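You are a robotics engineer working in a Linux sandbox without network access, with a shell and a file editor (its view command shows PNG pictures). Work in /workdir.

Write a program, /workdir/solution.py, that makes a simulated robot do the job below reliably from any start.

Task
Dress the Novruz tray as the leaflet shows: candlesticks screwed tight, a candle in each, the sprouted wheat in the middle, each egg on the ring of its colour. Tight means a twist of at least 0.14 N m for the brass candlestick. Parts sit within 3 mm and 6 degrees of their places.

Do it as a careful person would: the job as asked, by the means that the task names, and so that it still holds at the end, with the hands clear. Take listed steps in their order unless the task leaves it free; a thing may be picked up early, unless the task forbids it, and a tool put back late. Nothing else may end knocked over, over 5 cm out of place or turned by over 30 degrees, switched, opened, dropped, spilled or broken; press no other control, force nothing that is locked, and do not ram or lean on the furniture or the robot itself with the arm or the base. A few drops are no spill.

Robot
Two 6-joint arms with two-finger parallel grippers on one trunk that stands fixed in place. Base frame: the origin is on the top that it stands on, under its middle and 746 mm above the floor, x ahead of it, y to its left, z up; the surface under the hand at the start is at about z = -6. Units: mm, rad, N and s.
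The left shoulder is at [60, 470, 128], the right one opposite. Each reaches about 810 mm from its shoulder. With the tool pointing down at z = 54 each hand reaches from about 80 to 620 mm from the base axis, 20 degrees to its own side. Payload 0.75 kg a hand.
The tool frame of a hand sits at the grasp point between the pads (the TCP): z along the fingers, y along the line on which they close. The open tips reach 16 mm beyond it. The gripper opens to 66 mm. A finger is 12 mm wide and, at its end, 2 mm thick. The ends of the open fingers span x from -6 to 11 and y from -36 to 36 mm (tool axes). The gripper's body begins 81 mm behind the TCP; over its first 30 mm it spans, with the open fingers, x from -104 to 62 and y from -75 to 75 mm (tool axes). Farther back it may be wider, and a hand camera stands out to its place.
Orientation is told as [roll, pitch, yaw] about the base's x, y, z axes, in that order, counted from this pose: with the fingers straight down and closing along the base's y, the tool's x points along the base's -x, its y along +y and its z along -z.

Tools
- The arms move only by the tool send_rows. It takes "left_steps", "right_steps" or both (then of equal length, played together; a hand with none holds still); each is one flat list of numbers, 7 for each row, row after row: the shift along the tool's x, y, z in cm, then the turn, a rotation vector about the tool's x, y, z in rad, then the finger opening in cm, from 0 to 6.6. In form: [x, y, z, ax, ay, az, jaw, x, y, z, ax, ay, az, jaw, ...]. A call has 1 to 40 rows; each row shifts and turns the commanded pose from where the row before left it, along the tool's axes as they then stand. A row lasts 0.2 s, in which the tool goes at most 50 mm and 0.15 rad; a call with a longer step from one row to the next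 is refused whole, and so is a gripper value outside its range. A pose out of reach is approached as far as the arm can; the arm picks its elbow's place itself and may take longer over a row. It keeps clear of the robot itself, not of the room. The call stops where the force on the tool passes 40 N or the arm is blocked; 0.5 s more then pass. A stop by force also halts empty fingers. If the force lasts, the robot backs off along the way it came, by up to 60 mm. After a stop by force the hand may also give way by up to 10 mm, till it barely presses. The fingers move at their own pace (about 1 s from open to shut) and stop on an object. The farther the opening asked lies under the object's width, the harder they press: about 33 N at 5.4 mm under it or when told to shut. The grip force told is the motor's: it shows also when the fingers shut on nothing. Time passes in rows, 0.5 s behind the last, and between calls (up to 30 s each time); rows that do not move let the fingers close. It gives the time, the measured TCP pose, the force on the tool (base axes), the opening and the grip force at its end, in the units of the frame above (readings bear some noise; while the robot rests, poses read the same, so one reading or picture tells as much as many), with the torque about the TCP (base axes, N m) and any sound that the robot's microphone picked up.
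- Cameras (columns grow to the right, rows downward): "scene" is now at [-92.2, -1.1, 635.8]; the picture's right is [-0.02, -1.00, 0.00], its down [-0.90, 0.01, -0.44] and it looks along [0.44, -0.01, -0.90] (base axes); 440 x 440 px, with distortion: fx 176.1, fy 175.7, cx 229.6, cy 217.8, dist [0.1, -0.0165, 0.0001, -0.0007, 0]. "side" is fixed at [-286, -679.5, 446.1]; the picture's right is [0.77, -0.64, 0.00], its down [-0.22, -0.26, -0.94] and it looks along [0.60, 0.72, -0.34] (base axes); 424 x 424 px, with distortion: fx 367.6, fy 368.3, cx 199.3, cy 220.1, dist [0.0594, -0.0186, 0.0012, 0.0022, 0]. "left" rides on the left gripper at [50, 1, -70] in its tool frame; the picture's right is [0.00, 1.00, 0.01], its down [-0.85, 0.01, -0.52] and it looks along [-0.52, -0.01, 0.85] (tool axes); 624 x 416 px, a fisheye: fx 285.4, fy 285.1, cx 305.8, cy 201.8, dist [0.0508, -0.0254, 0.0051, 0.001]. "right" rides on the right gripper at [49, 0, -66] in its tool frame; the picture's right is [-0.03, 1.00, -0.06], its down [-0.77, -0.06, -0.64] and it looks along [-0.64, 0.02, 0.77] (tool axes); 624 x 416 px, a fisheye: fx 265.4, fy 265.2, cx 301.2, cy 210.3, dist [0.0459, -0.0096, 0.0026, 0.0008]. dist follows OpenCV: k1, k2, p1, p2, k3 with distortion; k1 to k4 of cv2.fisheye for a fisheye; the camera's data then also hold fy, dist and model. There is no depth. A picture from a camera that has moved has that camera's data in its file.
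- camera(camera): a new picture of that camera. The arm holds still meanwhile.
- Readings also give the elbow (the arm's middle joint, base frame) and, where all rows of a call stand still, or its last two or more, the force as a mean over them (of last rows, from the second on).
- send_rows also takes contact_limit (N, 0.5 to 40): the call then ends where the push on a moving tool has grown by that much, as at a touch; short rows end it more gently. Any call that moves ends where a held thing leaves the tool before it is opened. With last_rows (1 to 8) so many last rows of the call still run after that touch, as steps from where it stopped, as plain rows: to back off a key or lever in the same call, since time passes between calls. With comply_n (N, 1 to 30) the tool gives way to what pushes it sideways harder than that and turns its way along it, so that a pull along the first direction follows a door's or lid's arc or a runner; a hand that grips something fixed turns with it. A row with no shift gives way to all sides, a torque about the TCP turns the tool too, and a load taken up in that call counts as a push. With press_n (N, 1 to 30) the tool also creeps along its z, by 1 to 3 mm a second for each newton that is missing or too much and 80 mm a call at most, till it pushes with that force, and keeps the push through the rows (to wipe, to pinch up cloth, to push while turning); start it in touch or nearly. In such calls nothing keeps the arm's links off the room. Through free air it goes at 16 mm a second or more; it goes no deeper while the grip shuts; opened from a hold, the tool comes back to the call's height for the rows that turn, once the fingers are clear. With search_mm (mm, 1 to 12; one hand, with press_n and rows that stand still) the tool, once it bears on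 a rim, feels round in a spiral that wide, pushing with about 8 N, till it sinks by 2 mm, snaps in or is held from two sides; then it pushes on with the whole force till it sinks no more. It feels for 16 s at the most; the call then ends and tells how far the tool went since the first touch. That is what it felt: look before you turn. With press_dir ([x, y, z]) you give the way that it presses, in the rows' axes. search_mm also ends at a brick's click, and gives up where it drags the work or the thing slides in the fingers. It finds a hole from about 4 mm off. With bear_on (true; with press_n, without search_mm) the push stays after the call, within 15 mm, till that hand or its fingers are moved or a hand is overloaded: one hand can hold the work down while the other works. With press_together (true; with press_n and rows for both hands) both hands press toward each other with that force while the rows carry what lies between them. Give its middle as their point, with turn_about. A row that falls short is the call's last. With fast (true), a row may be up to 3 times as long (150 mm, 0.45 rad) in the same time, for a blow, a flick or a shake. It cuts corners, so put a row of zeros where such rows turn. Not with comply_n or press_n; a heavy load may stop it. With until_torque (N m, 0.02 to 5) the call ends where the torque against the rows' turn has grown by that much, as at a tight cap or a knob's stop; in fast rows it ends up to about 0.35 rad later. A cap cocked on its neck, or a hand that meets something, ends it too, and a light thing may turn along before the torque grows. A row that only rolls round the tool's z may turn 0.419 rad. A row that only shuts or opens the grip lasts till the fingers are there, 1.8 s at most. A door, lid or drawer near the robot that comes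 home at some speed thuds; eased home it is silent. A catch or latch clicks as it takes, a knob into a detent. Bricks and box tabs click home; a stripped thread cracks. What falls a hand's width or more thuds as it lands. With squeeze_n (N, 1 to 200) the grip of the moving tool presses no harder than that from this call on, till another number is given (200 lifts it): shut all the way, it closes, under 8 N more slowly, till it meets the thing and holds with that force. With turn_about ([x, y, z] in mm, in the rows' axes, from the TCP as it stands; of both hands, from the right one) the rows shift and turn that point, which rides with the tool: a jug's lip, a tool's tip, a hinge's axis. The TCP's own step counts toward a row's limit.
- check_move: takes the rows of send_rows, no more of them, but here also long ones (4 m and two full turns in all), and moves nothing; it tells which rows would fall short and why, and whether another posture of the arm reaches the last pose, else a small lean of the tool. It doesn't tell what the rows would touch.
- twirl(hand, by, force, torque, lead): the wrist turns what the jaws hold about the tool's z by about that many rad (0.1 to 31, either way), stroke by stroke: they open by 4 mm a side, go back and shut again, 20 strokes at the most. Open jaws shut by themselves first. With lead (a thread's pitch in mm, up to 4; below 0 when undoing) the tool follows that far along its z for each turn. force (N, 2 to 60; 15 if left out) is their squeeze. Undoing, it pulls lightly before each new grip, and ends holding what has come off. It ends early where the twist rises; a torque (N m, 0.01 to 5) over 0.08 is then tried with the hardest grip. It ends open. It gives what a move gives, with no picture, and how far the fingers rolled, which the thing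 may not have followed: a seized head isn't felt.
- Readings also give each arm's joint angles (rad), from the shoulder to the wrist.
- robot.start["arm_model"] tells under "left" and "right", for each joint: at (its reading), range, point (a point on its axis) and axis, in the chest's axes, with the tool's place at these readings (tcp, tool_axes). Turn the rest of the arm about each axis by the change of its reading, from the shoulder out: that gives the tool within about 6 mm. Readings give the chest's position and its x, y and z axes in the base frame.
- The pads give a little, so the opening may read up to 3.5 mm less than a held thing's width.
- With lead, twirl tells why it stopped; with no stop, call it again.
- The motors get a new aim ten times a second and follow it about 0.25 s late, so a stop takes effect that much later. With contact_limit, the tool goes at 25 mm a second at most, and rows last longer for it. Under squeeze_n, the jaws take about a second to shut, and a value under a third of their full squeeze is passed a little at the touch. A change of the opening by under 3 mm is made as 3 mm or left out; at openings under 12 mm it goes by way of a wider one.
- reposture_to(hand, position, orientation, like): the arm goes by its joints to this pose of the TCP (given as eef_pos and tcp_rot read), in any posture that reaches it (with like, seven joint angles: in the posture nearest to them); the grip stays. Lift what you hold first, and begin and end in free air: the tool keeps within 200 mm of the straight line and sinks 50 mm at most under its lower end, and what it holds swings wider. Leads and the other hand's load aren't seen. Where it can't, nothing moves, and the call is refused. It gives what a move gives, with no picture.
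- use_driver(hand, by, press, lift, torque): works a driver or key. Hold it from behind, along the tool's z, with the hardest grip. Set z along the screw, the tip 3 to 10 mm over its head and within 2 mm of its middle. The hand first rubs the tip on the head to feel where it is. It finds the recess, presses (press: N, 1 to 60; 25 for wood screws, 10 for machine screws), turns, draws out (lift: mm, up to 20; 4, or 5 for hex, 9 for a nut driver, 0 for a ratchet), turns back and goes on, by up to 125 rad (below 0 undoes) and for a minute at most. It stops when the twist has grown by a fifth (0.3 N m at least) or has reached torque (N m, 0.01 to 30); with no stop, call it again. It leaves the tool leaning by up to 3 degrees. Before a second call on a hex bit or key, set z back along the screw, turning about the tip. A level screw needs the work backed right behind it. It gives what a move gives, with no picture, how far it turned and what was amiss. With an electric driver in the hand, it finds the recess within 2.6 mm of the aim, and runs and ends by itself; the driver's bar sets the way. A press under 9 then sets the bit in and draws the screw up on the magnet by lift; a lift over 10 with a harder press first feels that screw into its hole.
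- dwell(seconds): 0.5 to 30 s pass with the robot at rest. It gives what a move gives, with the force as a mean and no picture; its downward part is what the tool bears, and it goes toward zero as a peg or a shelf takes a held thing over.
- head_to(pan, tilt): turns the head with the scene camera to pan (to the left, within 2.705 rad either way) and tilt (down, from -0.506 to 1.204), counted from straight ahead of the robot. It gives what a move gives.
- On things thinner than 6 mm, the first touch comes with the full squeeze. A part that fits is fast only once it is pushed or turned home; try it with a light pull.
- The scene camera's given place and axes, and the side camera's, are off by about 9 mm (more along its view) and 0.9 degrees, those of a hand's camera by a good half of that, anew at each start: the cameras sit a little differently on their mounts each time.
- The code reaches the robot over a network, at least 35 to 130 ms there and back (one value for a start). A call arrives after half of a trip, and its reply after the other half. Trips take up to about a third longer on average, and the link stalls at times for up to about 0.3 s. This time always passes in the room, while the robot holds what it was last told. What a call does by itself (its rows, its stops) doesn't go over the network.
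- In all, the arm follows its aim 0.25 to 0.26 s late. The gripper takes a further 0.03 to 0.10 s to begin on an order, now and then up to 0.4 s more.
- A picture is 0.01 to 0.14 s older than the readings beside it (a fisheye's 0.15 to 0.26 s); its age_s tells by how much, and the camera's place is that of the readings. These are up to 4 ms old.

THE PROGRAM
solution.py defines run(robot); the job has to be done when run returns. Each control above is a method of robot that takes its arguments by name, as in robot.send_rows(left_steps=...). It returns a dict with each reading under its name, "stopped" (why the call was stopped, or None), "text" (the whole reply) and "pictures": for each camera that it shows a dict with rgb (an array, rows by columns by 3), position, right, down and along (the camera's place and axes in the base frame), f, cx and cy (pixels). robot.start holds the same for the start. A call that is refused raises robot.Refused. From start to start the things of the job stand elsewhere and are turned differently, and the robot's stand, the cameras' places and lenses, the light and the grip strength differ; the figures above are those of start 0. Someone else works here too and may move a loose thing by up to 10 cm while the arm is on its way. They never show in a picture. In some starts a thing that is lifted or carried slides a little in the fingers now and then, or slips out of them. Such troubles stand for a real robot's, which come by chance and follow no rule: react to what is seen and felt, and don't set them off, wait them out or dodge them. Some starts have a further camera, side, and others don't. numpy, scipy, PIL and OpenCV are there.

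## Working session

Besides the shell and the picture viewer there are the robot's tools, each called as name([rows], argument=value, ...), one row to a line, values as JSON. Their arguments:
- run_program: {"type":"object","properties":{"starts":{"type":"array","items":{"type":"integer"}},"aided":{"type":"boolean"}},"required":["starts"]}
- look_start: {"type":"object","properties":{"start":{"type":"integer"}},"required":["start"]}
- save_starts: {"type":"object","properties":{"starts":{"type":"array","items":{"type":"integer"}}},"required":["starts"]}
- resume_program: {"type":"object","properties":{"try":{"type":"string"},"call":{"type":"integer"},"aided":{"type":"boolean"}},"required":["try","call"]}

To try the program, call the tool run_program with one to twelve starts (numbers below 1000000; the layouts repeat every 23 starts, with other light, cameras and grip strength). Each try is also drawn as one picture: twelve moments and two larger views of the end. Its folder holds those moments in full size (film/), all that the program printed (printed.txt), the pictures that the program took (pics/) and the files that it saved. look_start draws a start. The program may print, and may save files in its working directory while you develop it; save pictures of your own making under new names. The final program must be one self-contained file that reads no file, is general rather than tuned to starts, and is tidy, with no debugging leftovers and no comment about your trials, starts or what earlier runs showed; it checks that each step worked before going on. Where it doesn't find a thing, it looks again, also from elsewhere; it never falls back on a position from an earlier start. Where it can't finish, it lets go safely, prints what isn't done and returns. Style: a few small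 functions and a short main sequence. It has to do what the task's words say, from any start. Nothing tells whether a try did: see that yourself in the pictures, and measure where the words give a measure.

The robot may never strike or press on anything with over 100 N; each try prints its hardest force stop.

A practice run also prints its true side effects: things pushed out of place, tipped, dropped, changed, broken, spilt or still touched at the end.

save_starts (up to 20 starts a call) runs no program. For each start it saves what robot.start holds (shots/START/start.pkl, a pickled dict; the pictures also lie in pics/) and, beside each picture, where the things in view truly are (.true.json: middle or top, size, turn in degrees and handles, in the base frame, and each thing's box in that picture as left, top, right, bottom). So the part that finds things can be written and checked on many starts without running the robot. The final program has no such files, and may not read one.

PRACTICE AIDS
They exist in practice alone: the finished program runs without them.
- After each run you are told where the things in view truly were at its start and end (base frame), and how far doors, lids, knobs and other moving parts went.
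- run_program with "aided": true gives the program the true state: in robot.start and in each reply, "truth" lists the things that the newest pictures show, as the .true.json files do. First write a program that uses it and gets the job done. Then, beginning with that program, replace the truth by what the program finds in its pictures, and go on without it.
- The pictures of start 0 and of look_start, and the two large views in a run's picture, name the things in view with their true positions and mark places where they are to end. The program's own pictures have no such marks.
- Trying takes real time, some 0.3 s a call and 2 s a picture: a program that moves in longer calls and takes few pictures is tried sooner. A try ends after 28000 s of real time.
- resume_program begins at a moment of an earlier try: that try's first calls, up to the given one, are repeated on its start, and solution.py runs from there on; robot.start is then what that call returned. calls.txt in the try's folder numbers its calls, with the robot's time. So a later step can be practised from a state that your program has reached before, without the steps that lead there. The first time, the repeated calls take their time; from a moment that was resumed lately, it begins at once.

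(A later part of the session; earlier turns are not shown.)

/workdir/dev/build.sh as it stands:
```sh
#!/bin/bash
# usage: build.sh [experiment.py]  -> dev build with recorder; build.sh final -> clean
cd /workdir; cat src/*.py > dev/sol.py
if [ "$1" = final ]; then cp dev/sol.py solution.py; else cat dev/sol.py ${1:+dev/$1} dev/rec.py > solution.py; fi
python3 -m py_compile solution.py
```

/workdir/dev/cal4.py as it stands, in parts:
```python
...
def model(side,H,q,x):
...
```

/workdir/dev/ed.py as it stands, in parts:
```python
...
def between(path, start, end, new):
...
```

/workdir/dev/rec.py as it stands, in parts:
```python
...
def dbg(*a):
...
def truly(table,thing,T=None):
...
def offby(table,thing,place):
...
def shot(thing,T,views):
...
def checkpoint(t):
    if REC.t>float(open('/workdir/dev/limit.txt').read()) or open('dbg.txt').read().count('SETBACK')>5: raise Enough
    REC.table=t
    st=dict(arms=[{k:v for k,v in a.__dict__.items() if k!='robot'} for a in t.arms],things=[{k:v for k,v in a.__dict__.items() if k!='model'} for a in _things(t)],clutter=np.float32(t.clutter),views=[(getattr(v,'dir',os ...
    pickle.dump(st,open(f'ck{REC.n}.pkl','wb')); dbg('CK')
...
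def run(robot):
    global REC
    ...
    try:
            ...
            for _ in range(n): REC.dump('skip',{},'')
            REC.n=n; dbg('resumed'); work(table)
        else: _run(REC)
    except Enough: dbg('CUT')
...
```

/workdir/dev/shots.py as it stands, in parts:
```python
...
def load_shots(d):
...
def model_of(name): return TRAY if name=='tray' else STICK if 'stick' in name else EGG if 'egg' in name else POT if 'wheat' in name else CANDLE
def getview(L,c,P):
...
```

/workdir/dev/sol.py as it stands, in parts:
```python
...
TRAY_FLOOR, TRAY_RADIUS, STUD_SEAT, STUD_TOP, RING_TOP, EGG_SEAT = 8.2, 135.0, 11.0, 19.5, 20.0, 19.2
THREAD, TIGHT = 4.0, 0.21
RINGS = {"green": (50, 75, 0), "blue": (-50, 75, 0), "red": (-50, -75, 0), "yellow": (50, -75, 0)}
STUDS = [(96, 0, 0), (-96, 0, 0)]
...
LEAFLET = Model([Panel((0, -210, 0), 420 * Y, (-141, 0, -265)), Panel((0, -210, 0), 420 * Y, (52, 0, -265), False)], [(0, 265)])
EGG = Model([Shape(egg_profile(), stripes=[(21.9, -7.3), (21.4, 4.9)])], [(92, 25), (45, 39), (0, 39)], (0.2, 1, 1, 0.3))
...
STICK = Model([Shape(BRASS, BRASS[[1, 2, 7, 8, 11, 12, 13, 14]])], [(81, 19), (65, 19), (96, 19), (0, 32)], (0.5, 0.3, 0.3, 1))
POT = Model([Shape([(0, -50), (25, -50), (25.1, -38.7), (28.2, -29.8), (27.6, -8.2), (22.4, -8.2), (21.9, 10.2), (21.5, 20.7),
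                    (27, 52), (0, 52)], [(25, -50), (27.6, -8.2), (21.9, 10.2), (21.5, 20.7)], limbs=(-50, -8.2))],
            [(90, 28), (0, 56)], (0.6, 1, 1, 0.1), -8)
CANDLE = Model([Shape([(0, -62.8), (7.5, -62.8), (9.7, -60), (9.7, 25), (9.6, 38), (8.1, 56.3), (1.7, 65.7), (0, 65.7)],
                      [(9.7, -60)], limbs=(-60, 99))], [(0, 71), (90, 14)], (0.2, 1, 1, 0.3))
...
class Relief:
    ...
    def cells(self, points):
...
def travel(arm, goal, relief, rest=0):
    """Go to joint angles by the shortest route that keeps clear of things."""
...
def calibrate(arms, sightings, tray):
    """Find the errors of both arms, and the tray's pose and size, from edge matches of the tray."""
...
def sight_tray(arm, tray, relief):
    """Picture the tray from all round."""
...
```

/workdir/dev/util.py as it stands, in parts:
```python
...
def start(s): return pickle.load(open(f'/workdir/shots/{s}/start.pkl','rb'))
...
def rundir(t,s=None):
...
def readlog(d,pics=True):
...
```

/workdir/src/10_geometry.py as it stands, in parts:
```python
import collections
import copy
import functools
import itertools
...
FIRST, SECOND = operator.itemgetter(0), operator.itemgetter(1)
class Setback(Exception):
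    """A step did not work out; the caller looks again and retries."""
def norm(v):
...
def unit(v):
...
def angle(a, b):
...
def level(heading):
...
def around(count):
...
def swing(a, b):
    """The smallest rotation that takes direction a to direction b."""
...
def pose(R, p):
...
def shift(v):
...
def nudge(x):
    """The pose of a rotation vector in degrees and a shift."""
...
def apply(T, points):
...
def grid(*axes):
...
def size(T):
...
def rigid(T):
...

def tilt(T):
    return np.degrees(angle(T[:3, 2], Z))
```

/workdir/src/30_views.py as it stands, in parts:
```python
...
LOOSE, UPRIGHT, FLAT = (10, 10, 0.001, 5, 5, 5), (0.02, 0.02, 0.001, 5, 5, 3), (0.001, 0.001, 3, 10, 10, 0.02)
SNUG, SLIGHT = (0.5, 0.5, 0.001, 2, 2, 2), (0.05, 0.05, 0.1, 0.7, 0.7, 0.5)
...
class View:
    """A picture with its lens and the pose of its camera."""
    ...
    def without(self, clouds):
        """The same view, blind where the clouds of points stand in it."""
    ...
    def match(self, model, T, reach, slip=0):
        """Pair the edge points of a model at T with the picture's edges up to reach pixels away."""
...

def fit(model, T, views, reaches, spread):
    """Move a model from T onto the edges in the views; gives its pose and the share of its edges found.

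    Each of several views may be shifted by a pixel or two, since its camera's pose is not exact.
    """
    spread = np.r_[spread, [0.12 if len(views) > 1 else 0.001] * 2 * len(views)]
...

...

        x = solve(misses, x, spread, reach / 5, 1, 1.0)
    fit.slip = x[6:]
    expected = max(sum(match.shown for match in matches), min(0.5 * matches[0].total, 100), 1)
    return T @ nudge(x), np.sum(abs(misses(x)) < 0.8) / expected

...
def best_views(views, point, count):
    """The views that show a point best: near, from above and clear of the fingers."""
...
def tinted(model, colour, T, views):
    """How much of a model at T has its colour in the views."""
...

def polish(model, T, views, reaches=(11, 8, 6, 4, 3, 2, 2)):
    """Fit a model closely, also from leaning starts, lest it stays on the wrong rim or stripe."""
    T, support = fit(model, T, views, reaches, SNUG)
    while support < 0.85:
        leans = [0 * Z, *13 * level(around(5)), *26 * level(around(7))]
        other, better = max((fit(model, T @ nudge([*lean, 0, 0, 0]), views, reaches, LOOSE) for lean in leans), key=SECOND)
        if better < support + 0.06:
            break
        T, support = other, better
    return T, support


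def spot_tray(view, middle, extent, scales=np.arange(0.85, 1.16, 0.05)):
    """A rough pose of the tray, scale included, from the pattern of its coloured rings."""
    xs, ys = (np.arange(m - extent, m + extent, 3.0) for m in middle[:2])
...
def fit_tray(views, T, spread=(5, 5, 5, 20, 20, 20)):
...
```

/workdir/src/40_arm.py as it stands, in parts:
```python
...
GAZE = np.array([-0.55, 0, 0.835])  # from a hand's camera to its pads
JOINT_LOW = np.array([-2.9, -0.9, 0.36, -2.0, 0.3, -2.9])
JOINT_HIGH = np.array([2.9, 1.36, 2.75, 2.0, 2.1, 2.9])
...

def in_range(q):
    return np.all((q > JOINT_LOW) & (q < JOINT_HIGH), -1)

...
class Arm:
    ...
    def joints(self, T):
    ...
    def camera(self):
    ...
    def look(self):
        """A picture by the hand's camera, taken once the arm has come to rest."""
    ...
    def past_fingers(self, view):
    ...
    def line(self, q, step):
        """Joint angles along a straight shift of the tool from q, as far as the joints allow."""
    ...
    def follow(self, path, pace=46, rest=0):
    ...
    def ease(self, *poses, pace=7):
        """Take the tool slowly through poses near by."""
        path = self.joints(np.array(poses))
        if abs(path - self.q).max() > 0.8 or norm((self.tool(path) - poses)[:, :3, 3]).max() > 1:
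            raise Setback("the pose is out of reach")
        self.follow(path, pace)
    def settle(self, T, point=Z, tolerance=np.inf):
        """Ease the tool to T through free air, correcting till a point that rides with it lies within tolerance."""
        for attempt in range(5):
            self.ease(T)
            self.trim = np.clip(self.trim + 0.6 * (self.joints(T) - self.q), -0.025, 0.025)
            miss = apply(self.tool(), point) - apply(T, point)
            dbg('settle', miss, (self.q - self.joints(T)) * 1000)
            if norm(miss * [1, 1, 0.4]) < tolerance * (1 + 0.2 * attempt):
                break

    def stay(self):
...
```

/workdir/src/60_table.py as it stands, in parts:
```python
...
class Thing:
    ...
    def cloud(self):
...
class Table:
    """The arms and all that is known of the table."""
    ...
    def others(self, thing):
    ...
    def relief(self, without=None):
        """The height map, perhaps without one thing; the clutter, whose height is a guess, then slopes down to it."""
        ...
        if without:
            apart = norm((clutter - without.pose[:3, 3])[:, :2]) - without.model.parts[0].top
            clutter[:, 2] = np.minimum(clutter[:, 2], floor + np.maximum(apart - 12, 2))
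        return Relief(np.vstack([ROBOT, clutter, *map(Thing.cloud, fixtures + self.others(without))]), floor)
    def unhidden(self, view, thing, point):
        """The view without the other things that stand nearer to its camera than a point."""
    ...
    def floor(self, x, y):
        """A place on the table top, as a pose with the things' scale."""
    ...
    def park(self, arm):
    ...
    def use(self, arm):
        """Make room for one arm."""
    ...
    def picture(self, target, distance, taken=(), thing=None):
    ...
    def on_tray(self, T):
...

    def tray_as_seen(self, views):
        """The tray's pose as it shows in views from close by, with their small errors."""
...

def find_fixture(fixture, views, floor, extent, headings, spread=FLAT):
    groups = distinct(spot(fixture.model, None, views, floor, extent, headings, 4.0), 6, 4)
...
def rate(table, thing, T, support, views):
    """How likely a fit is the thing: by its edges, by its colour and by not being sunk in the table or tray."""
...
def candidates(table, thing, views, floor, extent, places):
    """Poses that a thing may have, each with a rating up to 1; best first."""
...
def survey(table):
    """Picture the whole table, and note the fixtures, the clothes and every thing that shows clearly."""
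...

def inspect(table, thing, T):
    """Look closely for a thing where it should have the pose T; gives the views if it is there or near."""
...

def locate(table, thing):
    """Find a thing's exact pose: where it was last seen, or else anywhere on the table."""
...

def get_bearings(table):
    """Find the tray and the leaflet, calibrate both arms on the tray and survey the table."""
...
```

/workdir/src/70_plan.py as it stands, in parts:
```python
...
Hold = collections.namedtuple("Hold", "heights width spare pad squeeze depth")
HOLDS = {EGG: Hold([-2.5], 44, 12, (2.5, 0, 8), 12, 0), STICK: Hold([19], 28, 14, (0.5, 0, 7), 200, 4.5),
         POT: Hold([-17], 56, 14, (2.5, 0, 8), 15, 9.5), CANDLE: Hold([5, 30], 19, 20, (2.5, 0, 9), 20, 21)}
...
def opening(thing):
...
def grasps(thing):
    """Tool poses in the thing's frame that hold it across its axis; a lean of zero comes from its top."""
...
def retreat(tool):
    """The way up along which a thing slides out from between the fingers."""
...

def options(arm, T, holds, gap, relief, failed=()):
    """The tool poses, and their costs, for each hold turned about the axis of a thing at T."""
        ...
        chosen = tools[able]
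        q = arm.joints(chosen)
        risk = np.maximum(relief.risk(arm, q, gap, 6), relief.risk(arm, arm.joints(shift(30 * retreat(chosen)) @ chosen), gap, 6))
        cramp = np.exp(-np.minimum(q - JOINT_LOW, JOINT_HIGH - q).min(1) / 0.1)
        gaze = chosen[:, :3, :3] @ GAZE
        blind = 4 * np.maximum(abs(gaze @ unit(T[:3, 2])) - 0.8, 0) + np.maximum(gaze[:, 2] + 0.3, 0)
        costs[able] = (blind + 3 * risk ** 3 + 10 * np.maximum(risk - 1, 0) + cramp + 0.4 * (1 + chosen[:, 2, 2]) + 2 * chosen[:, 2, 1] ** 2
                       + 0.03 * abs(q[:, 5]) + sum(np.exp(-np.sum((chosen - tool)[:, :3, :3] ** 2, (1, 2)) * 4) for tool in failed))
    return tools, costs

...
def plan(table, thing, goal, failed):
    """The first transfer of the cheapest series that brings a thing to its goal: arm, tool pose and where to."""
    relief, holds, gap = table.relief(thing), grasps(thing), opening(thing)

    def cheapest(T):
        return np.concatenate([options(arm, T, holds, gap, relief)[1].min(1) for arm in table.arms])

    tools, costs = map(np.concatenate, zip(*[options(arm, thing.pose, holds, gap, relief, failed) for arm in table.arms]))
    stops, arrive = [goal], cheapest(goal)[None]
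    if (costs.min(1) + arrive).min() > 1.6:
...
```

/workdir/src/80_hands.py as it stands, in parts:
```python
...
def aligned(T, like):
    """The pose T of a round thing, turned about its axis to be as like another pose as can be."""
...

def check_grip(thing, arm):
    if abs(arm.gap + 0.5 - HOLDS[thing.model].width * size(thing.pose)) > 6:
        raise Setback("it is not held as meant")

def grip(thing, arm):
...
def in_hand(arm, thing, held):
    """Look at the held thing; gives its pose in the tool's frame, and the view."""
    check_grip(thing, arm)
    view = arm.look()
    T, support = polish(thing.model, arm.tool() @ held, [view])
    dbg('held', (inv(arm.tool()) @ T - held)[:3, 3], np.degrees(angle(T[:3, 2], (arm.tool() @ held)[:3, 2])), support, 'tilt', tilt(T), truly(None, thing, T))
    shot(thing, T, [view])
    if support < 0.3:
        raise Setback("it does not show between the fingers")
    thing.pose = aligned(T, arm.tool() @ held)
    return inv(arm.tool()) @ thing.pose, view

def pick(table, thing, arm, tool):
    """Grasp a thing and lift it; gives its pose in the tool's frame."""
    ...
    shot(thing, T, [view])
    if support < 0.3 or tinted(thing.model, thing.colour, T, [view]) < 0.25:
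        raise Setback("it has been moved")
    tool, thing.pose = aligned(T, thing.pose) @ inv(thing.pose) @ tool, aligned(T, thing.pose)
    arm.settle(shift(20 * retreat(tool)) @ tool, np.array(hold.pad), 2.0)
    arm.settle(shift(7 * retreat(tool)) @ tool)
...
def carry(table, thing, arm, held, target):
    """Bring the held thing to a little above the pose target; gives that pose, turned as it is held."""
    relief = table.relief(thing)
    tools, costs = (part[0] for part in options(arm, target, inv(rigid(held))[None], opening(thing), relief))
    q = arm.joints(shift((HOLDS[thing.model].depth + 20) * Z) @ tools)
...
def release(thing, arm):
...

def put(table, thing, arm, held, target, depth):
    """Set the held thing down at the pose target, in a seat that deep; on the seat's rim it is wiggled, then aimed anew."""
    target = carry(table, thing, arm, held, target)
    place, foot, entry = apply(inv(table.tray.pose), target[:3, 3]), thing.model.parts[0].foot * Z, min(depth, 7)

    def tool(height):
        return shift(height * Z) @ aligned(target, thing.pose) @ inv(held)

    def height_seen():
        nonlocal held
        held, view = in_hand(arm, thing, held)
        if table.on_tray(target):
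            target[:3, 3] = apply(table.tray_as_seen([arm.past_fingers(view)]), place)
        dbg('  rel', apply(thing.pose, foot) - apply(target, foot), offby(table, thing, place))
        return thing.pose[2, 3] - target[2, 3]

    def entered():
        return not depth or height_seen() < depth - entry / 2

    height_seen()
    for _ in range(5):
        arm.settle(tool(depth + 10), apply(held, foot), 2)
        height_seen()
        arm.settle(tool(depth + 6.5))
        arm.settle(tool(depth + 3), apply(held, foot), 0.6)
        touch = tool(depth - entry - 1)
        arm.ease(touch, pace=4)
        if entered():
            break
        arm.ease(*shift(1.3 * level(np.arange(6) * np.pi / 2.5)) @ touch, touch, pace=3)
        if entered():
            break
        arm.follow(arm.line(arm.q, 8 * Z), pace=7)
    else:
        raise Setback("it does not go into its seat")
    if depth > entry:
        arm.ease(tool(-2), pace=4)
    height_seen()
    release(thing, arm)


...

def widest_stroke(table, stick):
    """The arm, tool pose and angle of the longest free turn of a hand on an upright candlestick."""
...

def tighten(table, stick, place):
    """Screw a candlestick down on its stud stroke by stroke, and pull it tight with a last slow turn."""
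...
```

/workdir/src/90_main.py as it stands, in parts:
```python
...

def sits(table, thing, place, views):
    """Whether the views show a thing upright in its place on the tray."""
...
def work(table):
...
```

```bash
cd /workdir/dev; awk -F'[][ ]' '$2>=386 && $2<=398' ../runs/018_start4/dbg.txt | cut -c1-130; python3 calls.py 18 4 388 396 | cut -c1-200; python3 full.py 18 4 389 397; grep -h "hover" ../runs/018*/dbg.txt | wc -l;  grep -h -A8 "hover" ../runs/018*/dbg.txt | grep -A1 "grip 0" | grep held | awk -F'[][]' '{print $4}' | awk '{printf "%s ", $2}'
```

```text
[387 740s] inspect blue egg [381.1 336.6  33.3] 1.38 0.69 0.69 <err -0.6 2.4 -0.8 tilt 0>
[387 740s] plan blue egg left lean 0.0 pick 0.29 total 0.63 to 0 0.0
[387 740s] travel 0.7
[389 743s] hover [ 3.4 -1.5  0.3] 27.97 0.89 <err 2.8 0.9 -0.5 tilt 0>
[390 750s] settle [ 1.9 -1.2 -0.3] [ 2.9  6.1 -7.3 -5.9 -2.4 16. ]
[391 751s] settle [ 1.3 -0.5 -0.3] [ 0.8  5.2 -5.5 -0.7  1.5  8.3]
[392 752s] settle [ 0.4 -0.2  2. ] [ 0.4 -5.8 -0.5 -1.8  0.8  2.6]
[393 754s] settle [ 0.6 -0.3  0.4] [-1.4 -0.1  0.2  7.5 -1.2 -7.8]
[394 759s] grip 0 43.9
[397 761s] held [0.  1.2 1. ] 12.6 0.62 tilt 14.25 <err 2.4 1.1 2.9 tilt 7>
[397 761s] carry 1.07 [-1.3  0.9  0.8  0.1  1.3 -0.4]
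[397 761s] travel 1.27
388 743.1  {'left_steps': 11} [377.5, 335.9, 69.9] [-0.056, 0.037, -0.379] F [0.6, -0.5, 4.3] gap 54.0 0.1 
389 camera left 
390 749.5  {'left_steps': 28} [375.0, 335.6, 53.9] [0.293, -0.306, -0.415] F [7.3, -3.2, -2.3] gap 54.0 0.0 
391 750.6  {'left_steps': 3} [374.3, 336.3, 53.9] [0.297, -0.305, -0.413] F [7.8, -2.9, -2.3] gap 54.0 0.1 
392 752.1  {'left_steps': 5} [374.7, 340.6, 44.1] [0.295, -0.314, -0.405] F [0.2, -1.3, 4.7] gap 54.0 0.1 
393 753.5  {'left_steps': 4} [375.6, 342.8, 36.0] [0.3, -0.314, -0.405] F [0.7, -1.8, 3.8] gap 54.0 0.0 
394 759.4  {'left_steps': 3, 'squeeze_n': 12} [376.5, 343.8, 36.2] [0.299, -0.319, -0.395] F [-0.1, -1.0, 4.0] gap 43.9 10.2 
395 761.0  {'left_steps': 5} [373.4, 345.2, 70.8] [0.293, -0.302, -0.388] F [-0.3, -0.1, -7.2] gap 39.4 10.8 
396 camera left 
89
0. 0.2 0.4 -0.2 -0.5 -0.1 -0.1 -0.3 0.5 0.2 0.1 -0.6 0.1 -0.3 -0.2 -0.2 -0.1 -0.1 -0. -0.1 -0.2 -0.2 -0.6 -0. -0.4 0.1 -0.1 -0.1 0.1 -0.1 0.1 -0.2 -0.2 -0.2 -0.1 -0.2 -0.2 0. -0.2 -0.1 -0.1 -0.2 -0.2 0.2 -0.1 -0.1 -0.3 -0.1 -0.2 -0.3 -0.1 -0.2 0.2 -0.2 -0.1 -0. -0.5 -0.4 1.2 -0.3 0.1 -0.1 -0.2 0.3 0.2 0.2 0.3 0.3 -0.2 -0.4 -0.3 -0.4 -0.1 -0.1 -0.5 -0.1 -0.1 -0.8 -0.1 0.1 -1. 
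```

View /workdir/v/a.png

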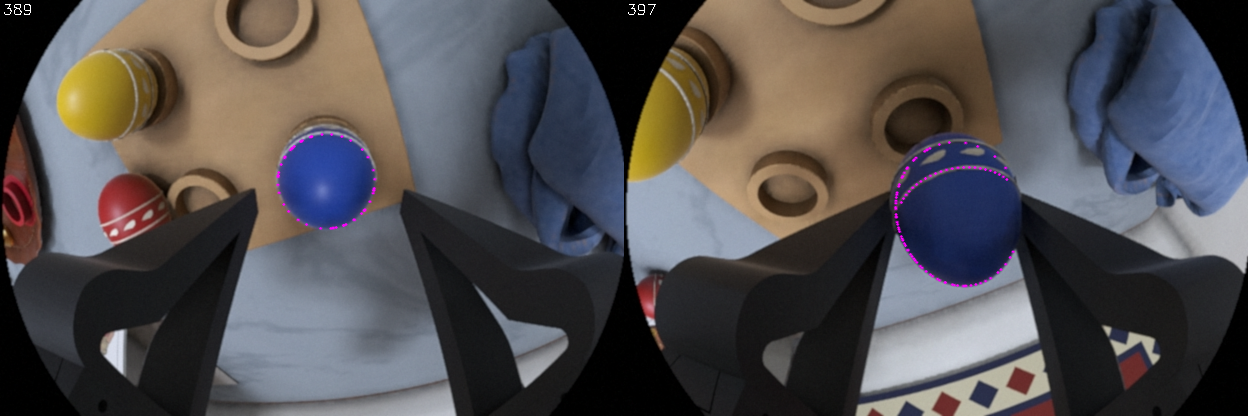

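```bash
cd /workdir && python3 - <<'E'
import sys; sys.path.insert(0,'dev'); from ed import *
# ---- views
sub('src/30_views.py','''def fit(model, T, views, reaches, spread):
    """Move a model from T onto the edges in the views; gives its pose and the share of its edges found.

    Each of several views may be shifted by a pixel or two, since its camera's pose is not exact.
''','''def fit(model, T, views, reaches, spread, least=1):
    """Move a model from T onto the edges in the views; gives its pose and its support.

    The support is the share found of the edge points that should show, or of least points if that is more.
    Each of several views may be shifted by a pixel or two, since its camera's pose is not exact.
''')
sub('src/30_views.py','''    fit.slip = x[6:]
''','')
sub('src/30_views.py','''min(0.5 * matches[0].total, 100), 1)''','''min(0.5 * matches[0].total, 100), least)''')
between('src/30_views.py','def polish(','def spot_tray(','''def polish(model, T, views, reaches=(11, 8, 6, 4, 3, 2, 2)):
    """Fit a model closely, also from leaning poses, lest it stays on the wrong rim or stripe."""
    least = 1 + 0.9 * sum(view.match(model, T, reaches[-1]).shown for view in views)
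    T, support = fit(model, T, views, reaches, SNUG, least)
    while support < 0.85:
        leaning = [T @ nudge([*lean, 0, 0, 0]) for lean in (0 * Z, *13 * level(around(5)), *26 * level(around(7)))]
        other, better = max((fit(model, guess, views, reaches, LOOSE, least) for guess in leaning), key=SECOND)
        if better < support + 0.06:
            break
        T, support = other, better
    return T, support


''')
# ---- arm
sub('src/40_arm.py','''def in_range(q):
    return np.all((q > JOINT_LOW) & (q < JOINT_HIGH), -1)''','''def in_range(q, beyond=0.0):
    return np.all((q > JOINT_LOW - beyond) & (q < JOINT_HIGH + beyond), -1)''')
sub('src/40_arm.py','''        if abs(path - self.q).max() > 0.8 or norm((self.tool(path) - poses)[:, :3, 3]).max() > 1:
''','''        short = norm((self.tool(path) - poses)[:, :3, 3]).max()
        if short > 1 or abs(path - self.q).max() > 0.8 or not in_range(path, 0.15).all():
''')
sub('src/40_arm.py','''            self.ease(T)
            self.trim = np.clip(self.trim + 0.6 * (self.joints(T) - self.q), -0.025, 0.025)
''','''            self.ease(T)
            lag = self.joints(T) - self.q
            if abs(lag + self.trim).max() > 0.05:
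                self.trim *= 0
                raise Setback("something holds the arm up")
            self.trim = np.clip(self.trim + 0.6 * lag, -0.025, 0.025)
''')
# ---- table
between('src/60_table.py','    def tray_as_seen(','def find_fixture(','''    def tray_as_seen(self, views, spread=SLIGHT):
        """The tray's pose as it shows in views from close by; where it is hidden, a tight candlestick tells it."""
        load = [thing.cloud()[::5] for thing in self.others(None)]
        T, support = fit_tray([view.without(load) for view in views], self.tray.pose, spread)
        dbg('tray', (T - self.tray.pose)[:3, 3], support); shot(self.tray, T, views)
        for stick in self.sticks:
            if support < 0.3 and not stick.loose:
                shown = [self.unhidden(view, stick, stick.pose[:3, 3]) for view in views]
                seen, support = fit(STICK, stick.pose, shown, (8, 6, 4, 3, 2), SLIGHT)
                dbg('by stick', (seen - stick.pose)[:3, 3], support); shot(stick, seen, views)
                T = seen @ inv(stick.pose) @ self.tray.pose
        if support < 0.3 or apart(T, self.tray.pose) > 8:
            raise Setback("the tray is not where it was")
        return T

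    def move_tray(self, T):
        """Note a new pose of the tray; what stands on it goes with it."""
        for thing in self.others(None):
            if self.on_tray(thing.pose):
                thing.pose = T @ inv(self.tray.pose) @ thing.pose
        self.tray.pose = T


def find_tray(table):
    """Look for the tray from above."""
    before, views = table.tray.pose, []
    for _ in range(4):
        views.append(table.picture(before[:3, 3], 290, views))
        found = []
        for T in (before, spot_tray(views[-1], before[:3, 3], 240, [size(before)])):
            load = [apply(T @ inv(before), thing.cloud()[::5]) for thing in table.things if thing.placed]
            found.append(fit_tray([views[-1].without(load)], T, FLAT))
        T, support = max(found, key=SECOND)
        dbg('find_tray', (T - before)[:3, 3], [round(float(s), 2) for _, s in found]); shot(table.tray, T, views[-1:])
        if support > 0.5:
            return table.move_tray(T)
    raise Setback("the tray is nowhere to be seen")


''')
sub('src/10_geometry.py','''def tilt(T):
    return np.degrees(angle(T[:3, 2], Z))''','''def tilt(T, other=np.eye(4)):
    return np.degrees(angle(T[:3, 2], other[:3, 2]))


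def apart(T, other):
    return norm((T - other)[:3, 3])''')
sub('src/60_table.py','''            apart = norm((clutter - without.pose[:3, 3])[:, :2]) - without.model.parts[0].top
            clutter[:, 2] = np.minimum(clutter[:, 2], floor + np.maximum(apart - 12, 2))''','''            away = norm((clutter - without.pose[:3, 3])[:, :2]) - without.model.parts[0].top
            clutter[:, 2] = np.minimum(clutter[:, 2], floor + np.maximum(away - 12, 2))''')
between('src/60_table.py','def inspect(','def locate(','''def best_fit(table, thing, guesses, views):
    """The best close fit of a thing from guessed poses, with its rating; an egg is tried either way round."""
    if thing.model is EGG:
        guesses = [*guesses, *(guess @ nudge([180, 0, 0, 0, 0, -2.4]) for guess in guesses)]
    fits = [polish(thing.model, guess, views) for guess in guesses]
    return max(((T, rate(table, thing, T, support, views)) for T, support in fits), key=SECOND)


def inspect(table, thing, T):
    """Look closely for a thing where it should have the pose T; gives the views if it is there or near."""
    before, views = thing.pose, []
    for _ in range(3):
        expected = thing.pose = T
        for _ in range(2):
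            view = table.picture(T[:3, 3], 150 + thing.model.parts[0].top, views[-1:], thing)
            views = [*views[-1:], table.unhidden(view, thing, T[:3, 3])]
        T, rating = best_fit(table, thing, [T], views)
        if rating < 0.6:
            found = candidates(table, thing, views, table.floor(*expected[:2, 3]), (150, 150), 3)
            T, rating = best_fit(table, thing, [expected, *map(FIRST, found[:2])], views)
        dbg('inspect', thing.name, T[:3, 3], tilt(T), rating, truly(table, thing, T)); shot(thing, T, views)
        sideways = min(abs(unit(view.pose[:3, 3] - T[:3, 3]) @ unit(T[:3, 2])) for view in views) < 0.85
        if rating > 0.45 and sideways and apart(T, expected) < 45:
            thing.pose = T
            return views
        if rating < 0.25:
            break
    thing.pose = before
    return []


''')
between('src/60_table.py','def get_bearings(',None,'''def spot_leaflet(table, view):
    """Find the leaflet that stands behind the tray, roughly, in a view of the scene camera."""
    behind = shift([table.tray.pose[0, 3] + 350, 40, -5])
    find_fixture(table.leaflet, [view], behind, (220, 480), np.radians(np.arange(-15, 16, 3)), (1, 1, 5, 25, 25, 12))


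def fit_leaflet(table):
    """Find the leaflet's exact place in the survey's views."""
    T = table.leaflet.pose
    T = pose(swing(T[:3, 2], Z) @ T[:3, :3], [*T[:2, 3], table.tray.pose[2, 3] + 265])
    near = best_views(table.views, apply(T, [-141, 0, -265]), 5)
    guesses = [T @ nudge(x) for x in grid([0], [0], [-4, 0, 4], [-20, -7, 7], [-15, 0, 15], [0])]
    table.leaflet.pose, _ = max((fit(LEAFLET, guess, near, (8, 6, 4, 3, 2), FLAT) for guess in guesses), key=SECOND)
    dbg('leaflet', _, truly(table, table.leaflet, table.leaflet.pose @ shift([-45, 0, -132.5])))


def get_bearings(table):
    """Find the tray and the leaflet, calibrate both arms on the tray and survey the table."""
    view = View(table.robot.start["pictures"]["scene"])
    table.tray.pose = spot_tray(view, [290, 20, -5], 280)
    table.clutter = table.clutter[abs(table.clutter[:, 1] - table.tray.pose[1, 3]) > 170]
    spot_leaflet(table, view)
    table.leaflet.pose = shift(-25 * X) @ table.leaflet.pose
    table.park(table.arms[0])
    sightings = sum((sight_tray(table.use(arm), table.tray.pose, table.relief()) for arm in table.arms[::-1]), [])
    table.tray.pose, misses = calibrate(table.arms, sightings, table.tray.pose)
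    dbg('calibrated', table.tray.pose[:3, 3], size(table.tray.pose) * 270, misses)
    table.park(table.arms[0])
    view = View(table.robot.camera(camera="scene")["pictures"]["scene"])
    seen = spot_tray(view, table.tray.pose[:3, 3], 200)
    view.pose[:3, :3] = swing(*(T[:3, 3] - view.pose[:3, 3] for T in (seen, table.tray.pose))) @ view.pose[:3, :3]
    spot_leaflet(table, view)
    survey(table)
    fit_leaflet(table)
''')
# ---- plan
sub('src/70_plan.py','''        gaze = chosen[:, :3, :3] @ GAZE
        blind = 4 * np.maximum(abs(gaze @ unit(T[:3, 2])) - 0.8, 0) + np.maximum(gaze[:, 2] + 0.3, 0)
        costs[able] = (blind + 3 * risk ** 3 + 10 * np.maximum(risk - 1, 0) + cramp + 0.4 * (1 + chosen[:, 2, 2]) + 2 * chosen[:, 2, 1] ** 2
                       + 0.03 * abs(q[:, 5]) + sum(np.exp(-np.sum((chosen - tool)[:, :3, :3] ** 2, (1, 2)) * 4) for tool in failed))
''','''        gaze, foot = chosen[:, :3, :3] @ GAZE, apply(T, thing.model.parts[0].foot * Z) - (chosen @ arm.mount)[:, :3, 3]
        blind = (4 * (abs(gaze @ unit(T[:3, 2])) - 0.8).clip(0) + (gaze[:, 2] + 0.3).clip(0)
                 + 1.5 * (angle(gaze, foot) - 0.42).clip(0))
        awkward = 0.4 * (1 + chosen[:, 2, 2]) + 2 * chosen[:, 2, 1] ** 2 + 0.03 * abs(q[:, 5])
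        tried = sum(np.exp(-4 * np.sum((chosen - tool)[:, :3, :3] ** 2, (1, 2))) for tool in failed)
        costs[able] = 3 * risk ** 3 + 10 * (risk - 1).clip(0) + cramp + blind + awkward + tried
''')
sub('src/70_plan.py','def options(arm, T, holds, gap, relief, failed=()):','def options(arm, thing, T, holds, relief, failed=()):')
sub('src/70_plan.py','''        q = arm.joints(chosen)
        risk = np.maximum(relief.risk(arm, q, gap, 6), relief.risk(arm, arm.joints(shift(30 * retreat(chosen)) @ chosen), gap, 6))
''','''        q, above = arm.joints(chosen), arm.joints(shift(30 * retreat(chosen)) @ chosen)
        risk = np.maximum(relief.risk(arm, q, opening(thing), 6), relief.risk(arm, above, opening(thing), 6))
''')
sub('src/70_plan.py','relief, holds, gap = table.relief(thing), grasps(thing), opening(thing)','relief, holds = table.relief(thing), grasps(thing)')
sub('src/70_plan.py','options(arm, T, holds, gap, relief)[1]','options(arm, thing, T, holds, relief)[1]')
sub('src/70_plan.py','''    tools, costs = map(np.concatenate, zip(*[options(arm, thing.pose, holds, gap, relief, failed) for arm in table.arms]))
''','''    picks = [options(arm, thing, thing.pose, holds, relief, failed) for arm in table.arms]
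    tools, costs = map(np.concatenate, zip(*picks))
''')
sub('src/70_plan.py','(2.5, 0, 8), 12, 0), STICK','(2.5, 0, 8), 12, 5.5), STICK')
# ---- hands
sub('src/80_hands.py','''def check_grip(thing, arm):
    if abs(arm.gap + 0.5 - HOLDS[thing.model].width * size(thing.pose)) > 6:
''','''def check_grip(thing, arm):
    if abs(arm.gap + 0.5 - HOLDS[thing.model].width * size(thing.pose)) > 6:
''')
sub('src/80_hands.py','''    if support < 0.3 or tinted(thing.model, thing.colour, T, [view]) < 0.25:
        raise Setback("it has been moved")
    tool, thing.pose = aligned(T, thing.pose) @ inv(thing.pose) @ tool, aligned(T, thing.pose)
''','''    if min(support, tinted(thing.model, thing.colour, T, [view])) < 0.27 or max(apart(T, thing.pose), tilt(T, thing.pose)) > 8:
        raise Setback("it has been moved")
    tool, thing.pose = aligned(T, thing.pose) @ inv(thing.pose) @ tool, aligned(T, thing.pose)
''')
sub('src/80_hands.py','options(arm, target, inv(rigid(held))[None], opening(thing), relief))','options(arm, thing, target, inv(rigid(held))[None], relief))')
between('src/80_hands.py','def put(','def widest_stroke(','''def put(table, thing, arm, held, target, depth):
    """Set the held thing down at the pose target, in a seat that deep; on the seat's rim it is wiggled, then aimed anew."""
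    target, carried = carry(table, thing, arm, held, target), held
    place, foot, entry = apply(inv(table.tray.pose), target[:3, 3]), thing.model.parts[0].foot * Z, min(depth, 7)

    def tool(height):
        return shift(height * Z) @ aligned(target, thing.pose) @ inv(held)

    def height_seen():
        nonlocal held
        held, view = in_hand(arm, thing, held)
        if table.on_tray(target):
            target[:3, 3] = apply(table.tray_as_seen([arm.past_fingers(view)]), place)
        dbg('  rel', apply(thing.pose, foot) - apply(target, foot), offby(table, thing, place))
        return thing.pose[2, 3] - target[2, 3]

    def entered():
        return not depth or (height_seen() < depth - entry / 2 and tilt(thing.pose) < 5)

    height_seen()
    for _ in range(5):
        if tilt(held, carried) > 7:
            target, carried = carry(table, thing, arm, held, target), held
        arm.settle(tool(depth + 10), apply(held, foot), 2)
        height_seen()
        arm.settle(tool(depth + 6.5))
        arm.settle(tool(depth + 3), apply(held, foot), 0.6)
        touch = tool(depth - entry - 1)
        arm.ease(touch, pace=4)
        if entered():
            break
        arm.ease(*shift(1.3 * level(np.arange(6) * np.pi / 2.5)) @ touch, touch, pace=3)
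        if entered():
            break
        arm.follow(arm.line(arm.q, 8 * Z), pace=7)
    else:
        raise Setback("it does not go into its seat")
    arm.ease(tool(-2), pace=4)
    dbg('  last', height_seen())
    release(thing, arm)


def transfer(table, thing, arm, tool, target, depth):
    """Move a thing to the pose target; if that goes wrong while it is still held, put it back."""
    origin = thing.pose
    try:
        put(table, thing, arm, pick(table, thing, arm, tool), target, depth)
    except Setback:
        if not arm.jaw:
            arm.grip(0, HOLDS[thing.model].squeeze)
            thing.pose = origin if arm.gap > 5 else pose(origin[:3, :3], [*arm.tool()[:2, 3], origin[2, 3]])
        if not arm.jaw and arm.gap > 5 and apart(arm.tool(), arm.grasp) > 10:
            travel(arm, arm.joints(shift(30 * Z) @ arm.grasp), table.relief(thing))
            arm.settle(shift(25 * Z) @ arm.grasp, Z, 1)
            arm.ease(arm.grasp)
        release(thing, arm)
        raise


''')
sub('src/80_hands.py','''        view = arm.look()
        seat = table.tray_as_seen([arm.past_fingers(view)]) @ shift(place - THREAD * Z)
        stick.pose, support = fit(STICK, shift((stick.pose - seat)[2, 3] * Z) @ seat, [view], (10, 7, 5, 3, 2, 2), (0.02, 0.02, 0.001, 0.1, 0.1, 5))
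        height = stick.pose[2, 3] - seat[2, 3]
        dbg('stroke', (stick.pose - seat)[:3, 3], support, truly(table, stick)); shot(stick, stick.pose, [view])
        if support < 0.3:
            raise Setback("it has come off its stud")
        arm.settle(''','''        height = height_on_stud(table, stick, arm, place - THREAD * Z)
        arm.settle(''')
sub('src/80_hands.py','''def tighten(''','''def height_on_stud(table, stick, arm, seated):
    """Look how far a candlestick is above its seat, and where the light tray has crept to."""
    view = arm.look()
    table.move_tray(table.tray_as_seen([arm.past_fingers(view)], FLAT))
    seat = table.tray_as_seen([arm.past_fingers(view)]) @ shift(seated)
    guess = shift((stick.pose - seat)[2, 3] * Z) @ seat
    stick.pose, support = fit(STICK, guess, [view], (10, 7, 5, 3, 2, 2), (0.02, 0.02, 0.001, 0.1, 0.1, 5))
    dbg('stroke', (stick.pose - seat)[:3, 3], support, truly(table, stick)); shot(stick, stick.pose, [view])
    if support < 0.3:
        raise Setback("it has come off its stud")
    return (stick.pose - seat)[2, 3]


def tighten(''')
between('src/90_main.py','def sits(',None,'''# How far a thing may seem to be beside and above its place, and how far it may seem to lean.
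TOLERANCES = {STICK: (10, 10, 10), POT: (4, 3, 4), EGG: (3, 4, 3.5), CANDLE: (5, 4, 4)}


def sits(table, thing, place, views):
    """Whether the views show a thing upright in its place on the tray; once it did, it may lean a little more."""
    if apart(thing.pose, table.tray.pose @ shift(place)) > 20:
        return False
    off = apply(inv(table.tray_as_seen(views)), thing.pose[:3, 3]) - place
    dbg('RESULT', thing.name, off, tilt(thing.pose), offby(table, thing, place))
    aside, above, lean = TOLERANCES[thing.model]
    return norm(off[:2]) < aside and off[2] < above and tilt(thing.pose) < lean + 1.5 * thing.placed


def bring(table, thing, place):
    """Bring a thing to its place on the tray and see that it sits there; gives what is amiss, if anything."""
    failed, trouble = [], "it does not stay in its place"
    for attempt in range(12):
        checkpoint(table)
        try:
            if attempt:
                find_tray(table)
            thing.placed = sits(table, thing, place, locate(table, thing))
            if not thing.placed:
                goal = table.tray.pose @ shift(place)
                arm, tool, stop = plan(table, thing, goal, failed)
                failed.append(tool)
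                transfer(table, thing, arm, tool, stop, HOLDS[thing.model].depth * size(goal) * (stop is goal))
                failed.pop()
            elif thing.loose:
                tighten(table, thing, place)
            else:
                return None
        except Setback as setback:
            dbg('SETBACK', thing.name, setback)
            trouble = str(setback)
            if not table.active.jaw:
                with contextlib.suppress(Setback):
                    release(thing, table.active)
    return f"{thing.name}: {trouble}"


def leaflet_steps(table):
    """The things and their places on the tray, in the leaflet's order."""
    def leftward(place):
        return apply(table.tray.pose, np.array(place))[1]

    studs = sorted(STUDS, key=leftward, reverse=True)
    eggs = sorted(table.eggs, key=lambda egg: leftward(RINGS[egg.colour]))
    return ([(stick, stud + (STUD_SEAT + THREAD + 27.5) * Z) for stick, stud in zip(table.sticks, studs)]
            + [(table.wheat, (TRAY_FLOOR + 50) * Z)]
            + [(egg, RINGS[egg.colour] + (RING_TOP + EGG_SEAT) * Z) for egg in eggs]
            + [(candle, stud + (STUD_SEAT + 33.8 + 62.8) * Z) for candle, stud in zip(table.candles, studs)])


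def dress_tray(table):
    """Take the leaflet's steps, then see once more to all that stands loose."""
    steps = leaflet_steps(table)
    for thing, place in [step for step in steps if step[0].loose or not step[0].placed] + steps[2:-1]:
        trouble = bring(table, thing, place)
        if trouble:
            raise Setback(trouble)


def run(robot):
    table = Table(robot)
    try:
        get_bearings(table)
        dress_tray(table)
    except Setback as setback:
        missing = [thing.name for thing in table.things if thing.loose or not thing.placed]
        print(f"Stopped at {setback}. Not done: {', '.join(missing)}.")
    for arm in table.arms:
        with contextlib.suppress(Setback):
            table.park(arm)
''')
sub('src/10_geometry.py','import copy\n','import contextlib\nimport copy\n')
sub('dev/rec.py',"dbg('resumed'); work(table)","dbg('resumed'); dress_tray(table)")
sub('dev/rec.py',"count('SETBACK')>5","count('SETBACK')>7")
E
dev/build.sh; cd dev; cat > t30.py <<'E'
from ck import *
import re
# replay single-view fits from the previous pose of the same thing
for s in (0,4,9,15,19,22):
    d=rundir(18,s); L=readlog(d); prev={}; o=[]
    kinds={int(m[1]):(m[2],m[3]) for l in open(d+'/dbg.txt') if (m:=re.match(r'\[(\d+) \d+s\] (hover|held).*tilt (\d+)>',l))}
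    for n,name,T,vs in load_shots(d):
        if name=='tray': continue
        if n in kinds and name in prev:
            c,P,tool=vs[0]; T0,tool0,k0=prev[name]
            if kinds[n][0]=='hover' or k0=='held':
                G=T0 if kinds[n][0]=='hover' else tool@inv(tool0)@T0
                T2,sup=polish(model_of(name),G,[getview(L,c,P)]); tt=int(kinds[n][1])
                if abs(tilt(T2)-tt)>4 or abs(tilt(T)-tt)>4 or sup<.4: o.append(f'{n} {name[-3:]} {kinds[n][0]} old {tilt(T):.0f} new {tilt(T2):.0f} true {tt} ({sup:.2f});')
        prev[name]=T,vs[0][2],kinds.get(n,[0])[0]
    print(s,*o)
E
python3 t30.py
```

```text
0 316 eat hover old 26 new 1 true 0 (0.61); 332 eat hover old 30 new 0 true 0 (0.57); 360 eat hover old 29 new 0 true 0 (0.54); 374 eat hover old 28 new 1 true 0 (0.53);
4 389 egg hover old 27 new 0 true 0 (0.75); 399 egg held old 3 new 0 true 9 (0.61); 401 egg held old 1 new 1 true 7 (0.61); 408 egg held old 1 new 1 true 6 (0.64);
9 277 eat hover old 36 new 1 true 0 (0.48); 347 eat held old 1 new 1 true 5 (0.39); 360 eat held old 2 new 2 true 0 (0.40); 431 egg held old 2 new 2 true 6 (0.76);
15
19 319 egg hover old 65 new 65 true 116 (0.61); 328 egg held old 0 new 0 true 179 (0.57); 331 egg held old 1 new 1 true 179 (0.50); 337 egg held old 2 new 2 true 175 (0.56); 349 egg hover old 12 new 12 true 166 (0.72); 357 egg held old 1 new 1 true 178 (0.68); 359 egg held old 0 new 0 true 179 (0.73); 365 egg held old 1 new 1 true 179 (0.66);
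22 535 egg held old 0 new 0 true 8 (0.94); 543 egg held old 0 new 0 true 8 (0.93);
```

```bash
cd /workdir && python3 - <<'E'
import sys; sys.path.insert(0,'dev'); from ed import *
sub('src/70_plan.py','(abs(gaze @ unit(T[:3, 2])) - 0.8)','(abs(gaze @ unit(T[:3, 2])) - 0.72)')
sub('src/80_hands.py','''def put(table''','''def let_go(table, thing, arm):
    """Lower what the hand may still carry onto whatever lies below it, and open the hand."""
    if len(arm.load):
        points, relief = apply(arm.tool(), arm.load), table.relief(thing)
        drop = (points[:, 2] - relief.top[relief.cells(points)]).min()
        with contextlib.suppress(Setback):
            arm.follow(arm.line(arm.q, -max(drop, 0) * Z), pace=10)
    with contextlib.suppress(Setback):
        release(thing, arm)


def put(table''')
sub('src/90_main.py','''                with contextlib.suppress(Setback):
                    release(thing, table.active)
''','''                let_go(table, thing, table.active)
''')
E
dev/build.sh; echo 2100 > dev/limit.txt; python3 -m pyflakes dev/sol.py 2>&1 | grep -v "dbg\|shot\|truly\|offby" | head
```

```text
python3.13: No module named pyflakes
```

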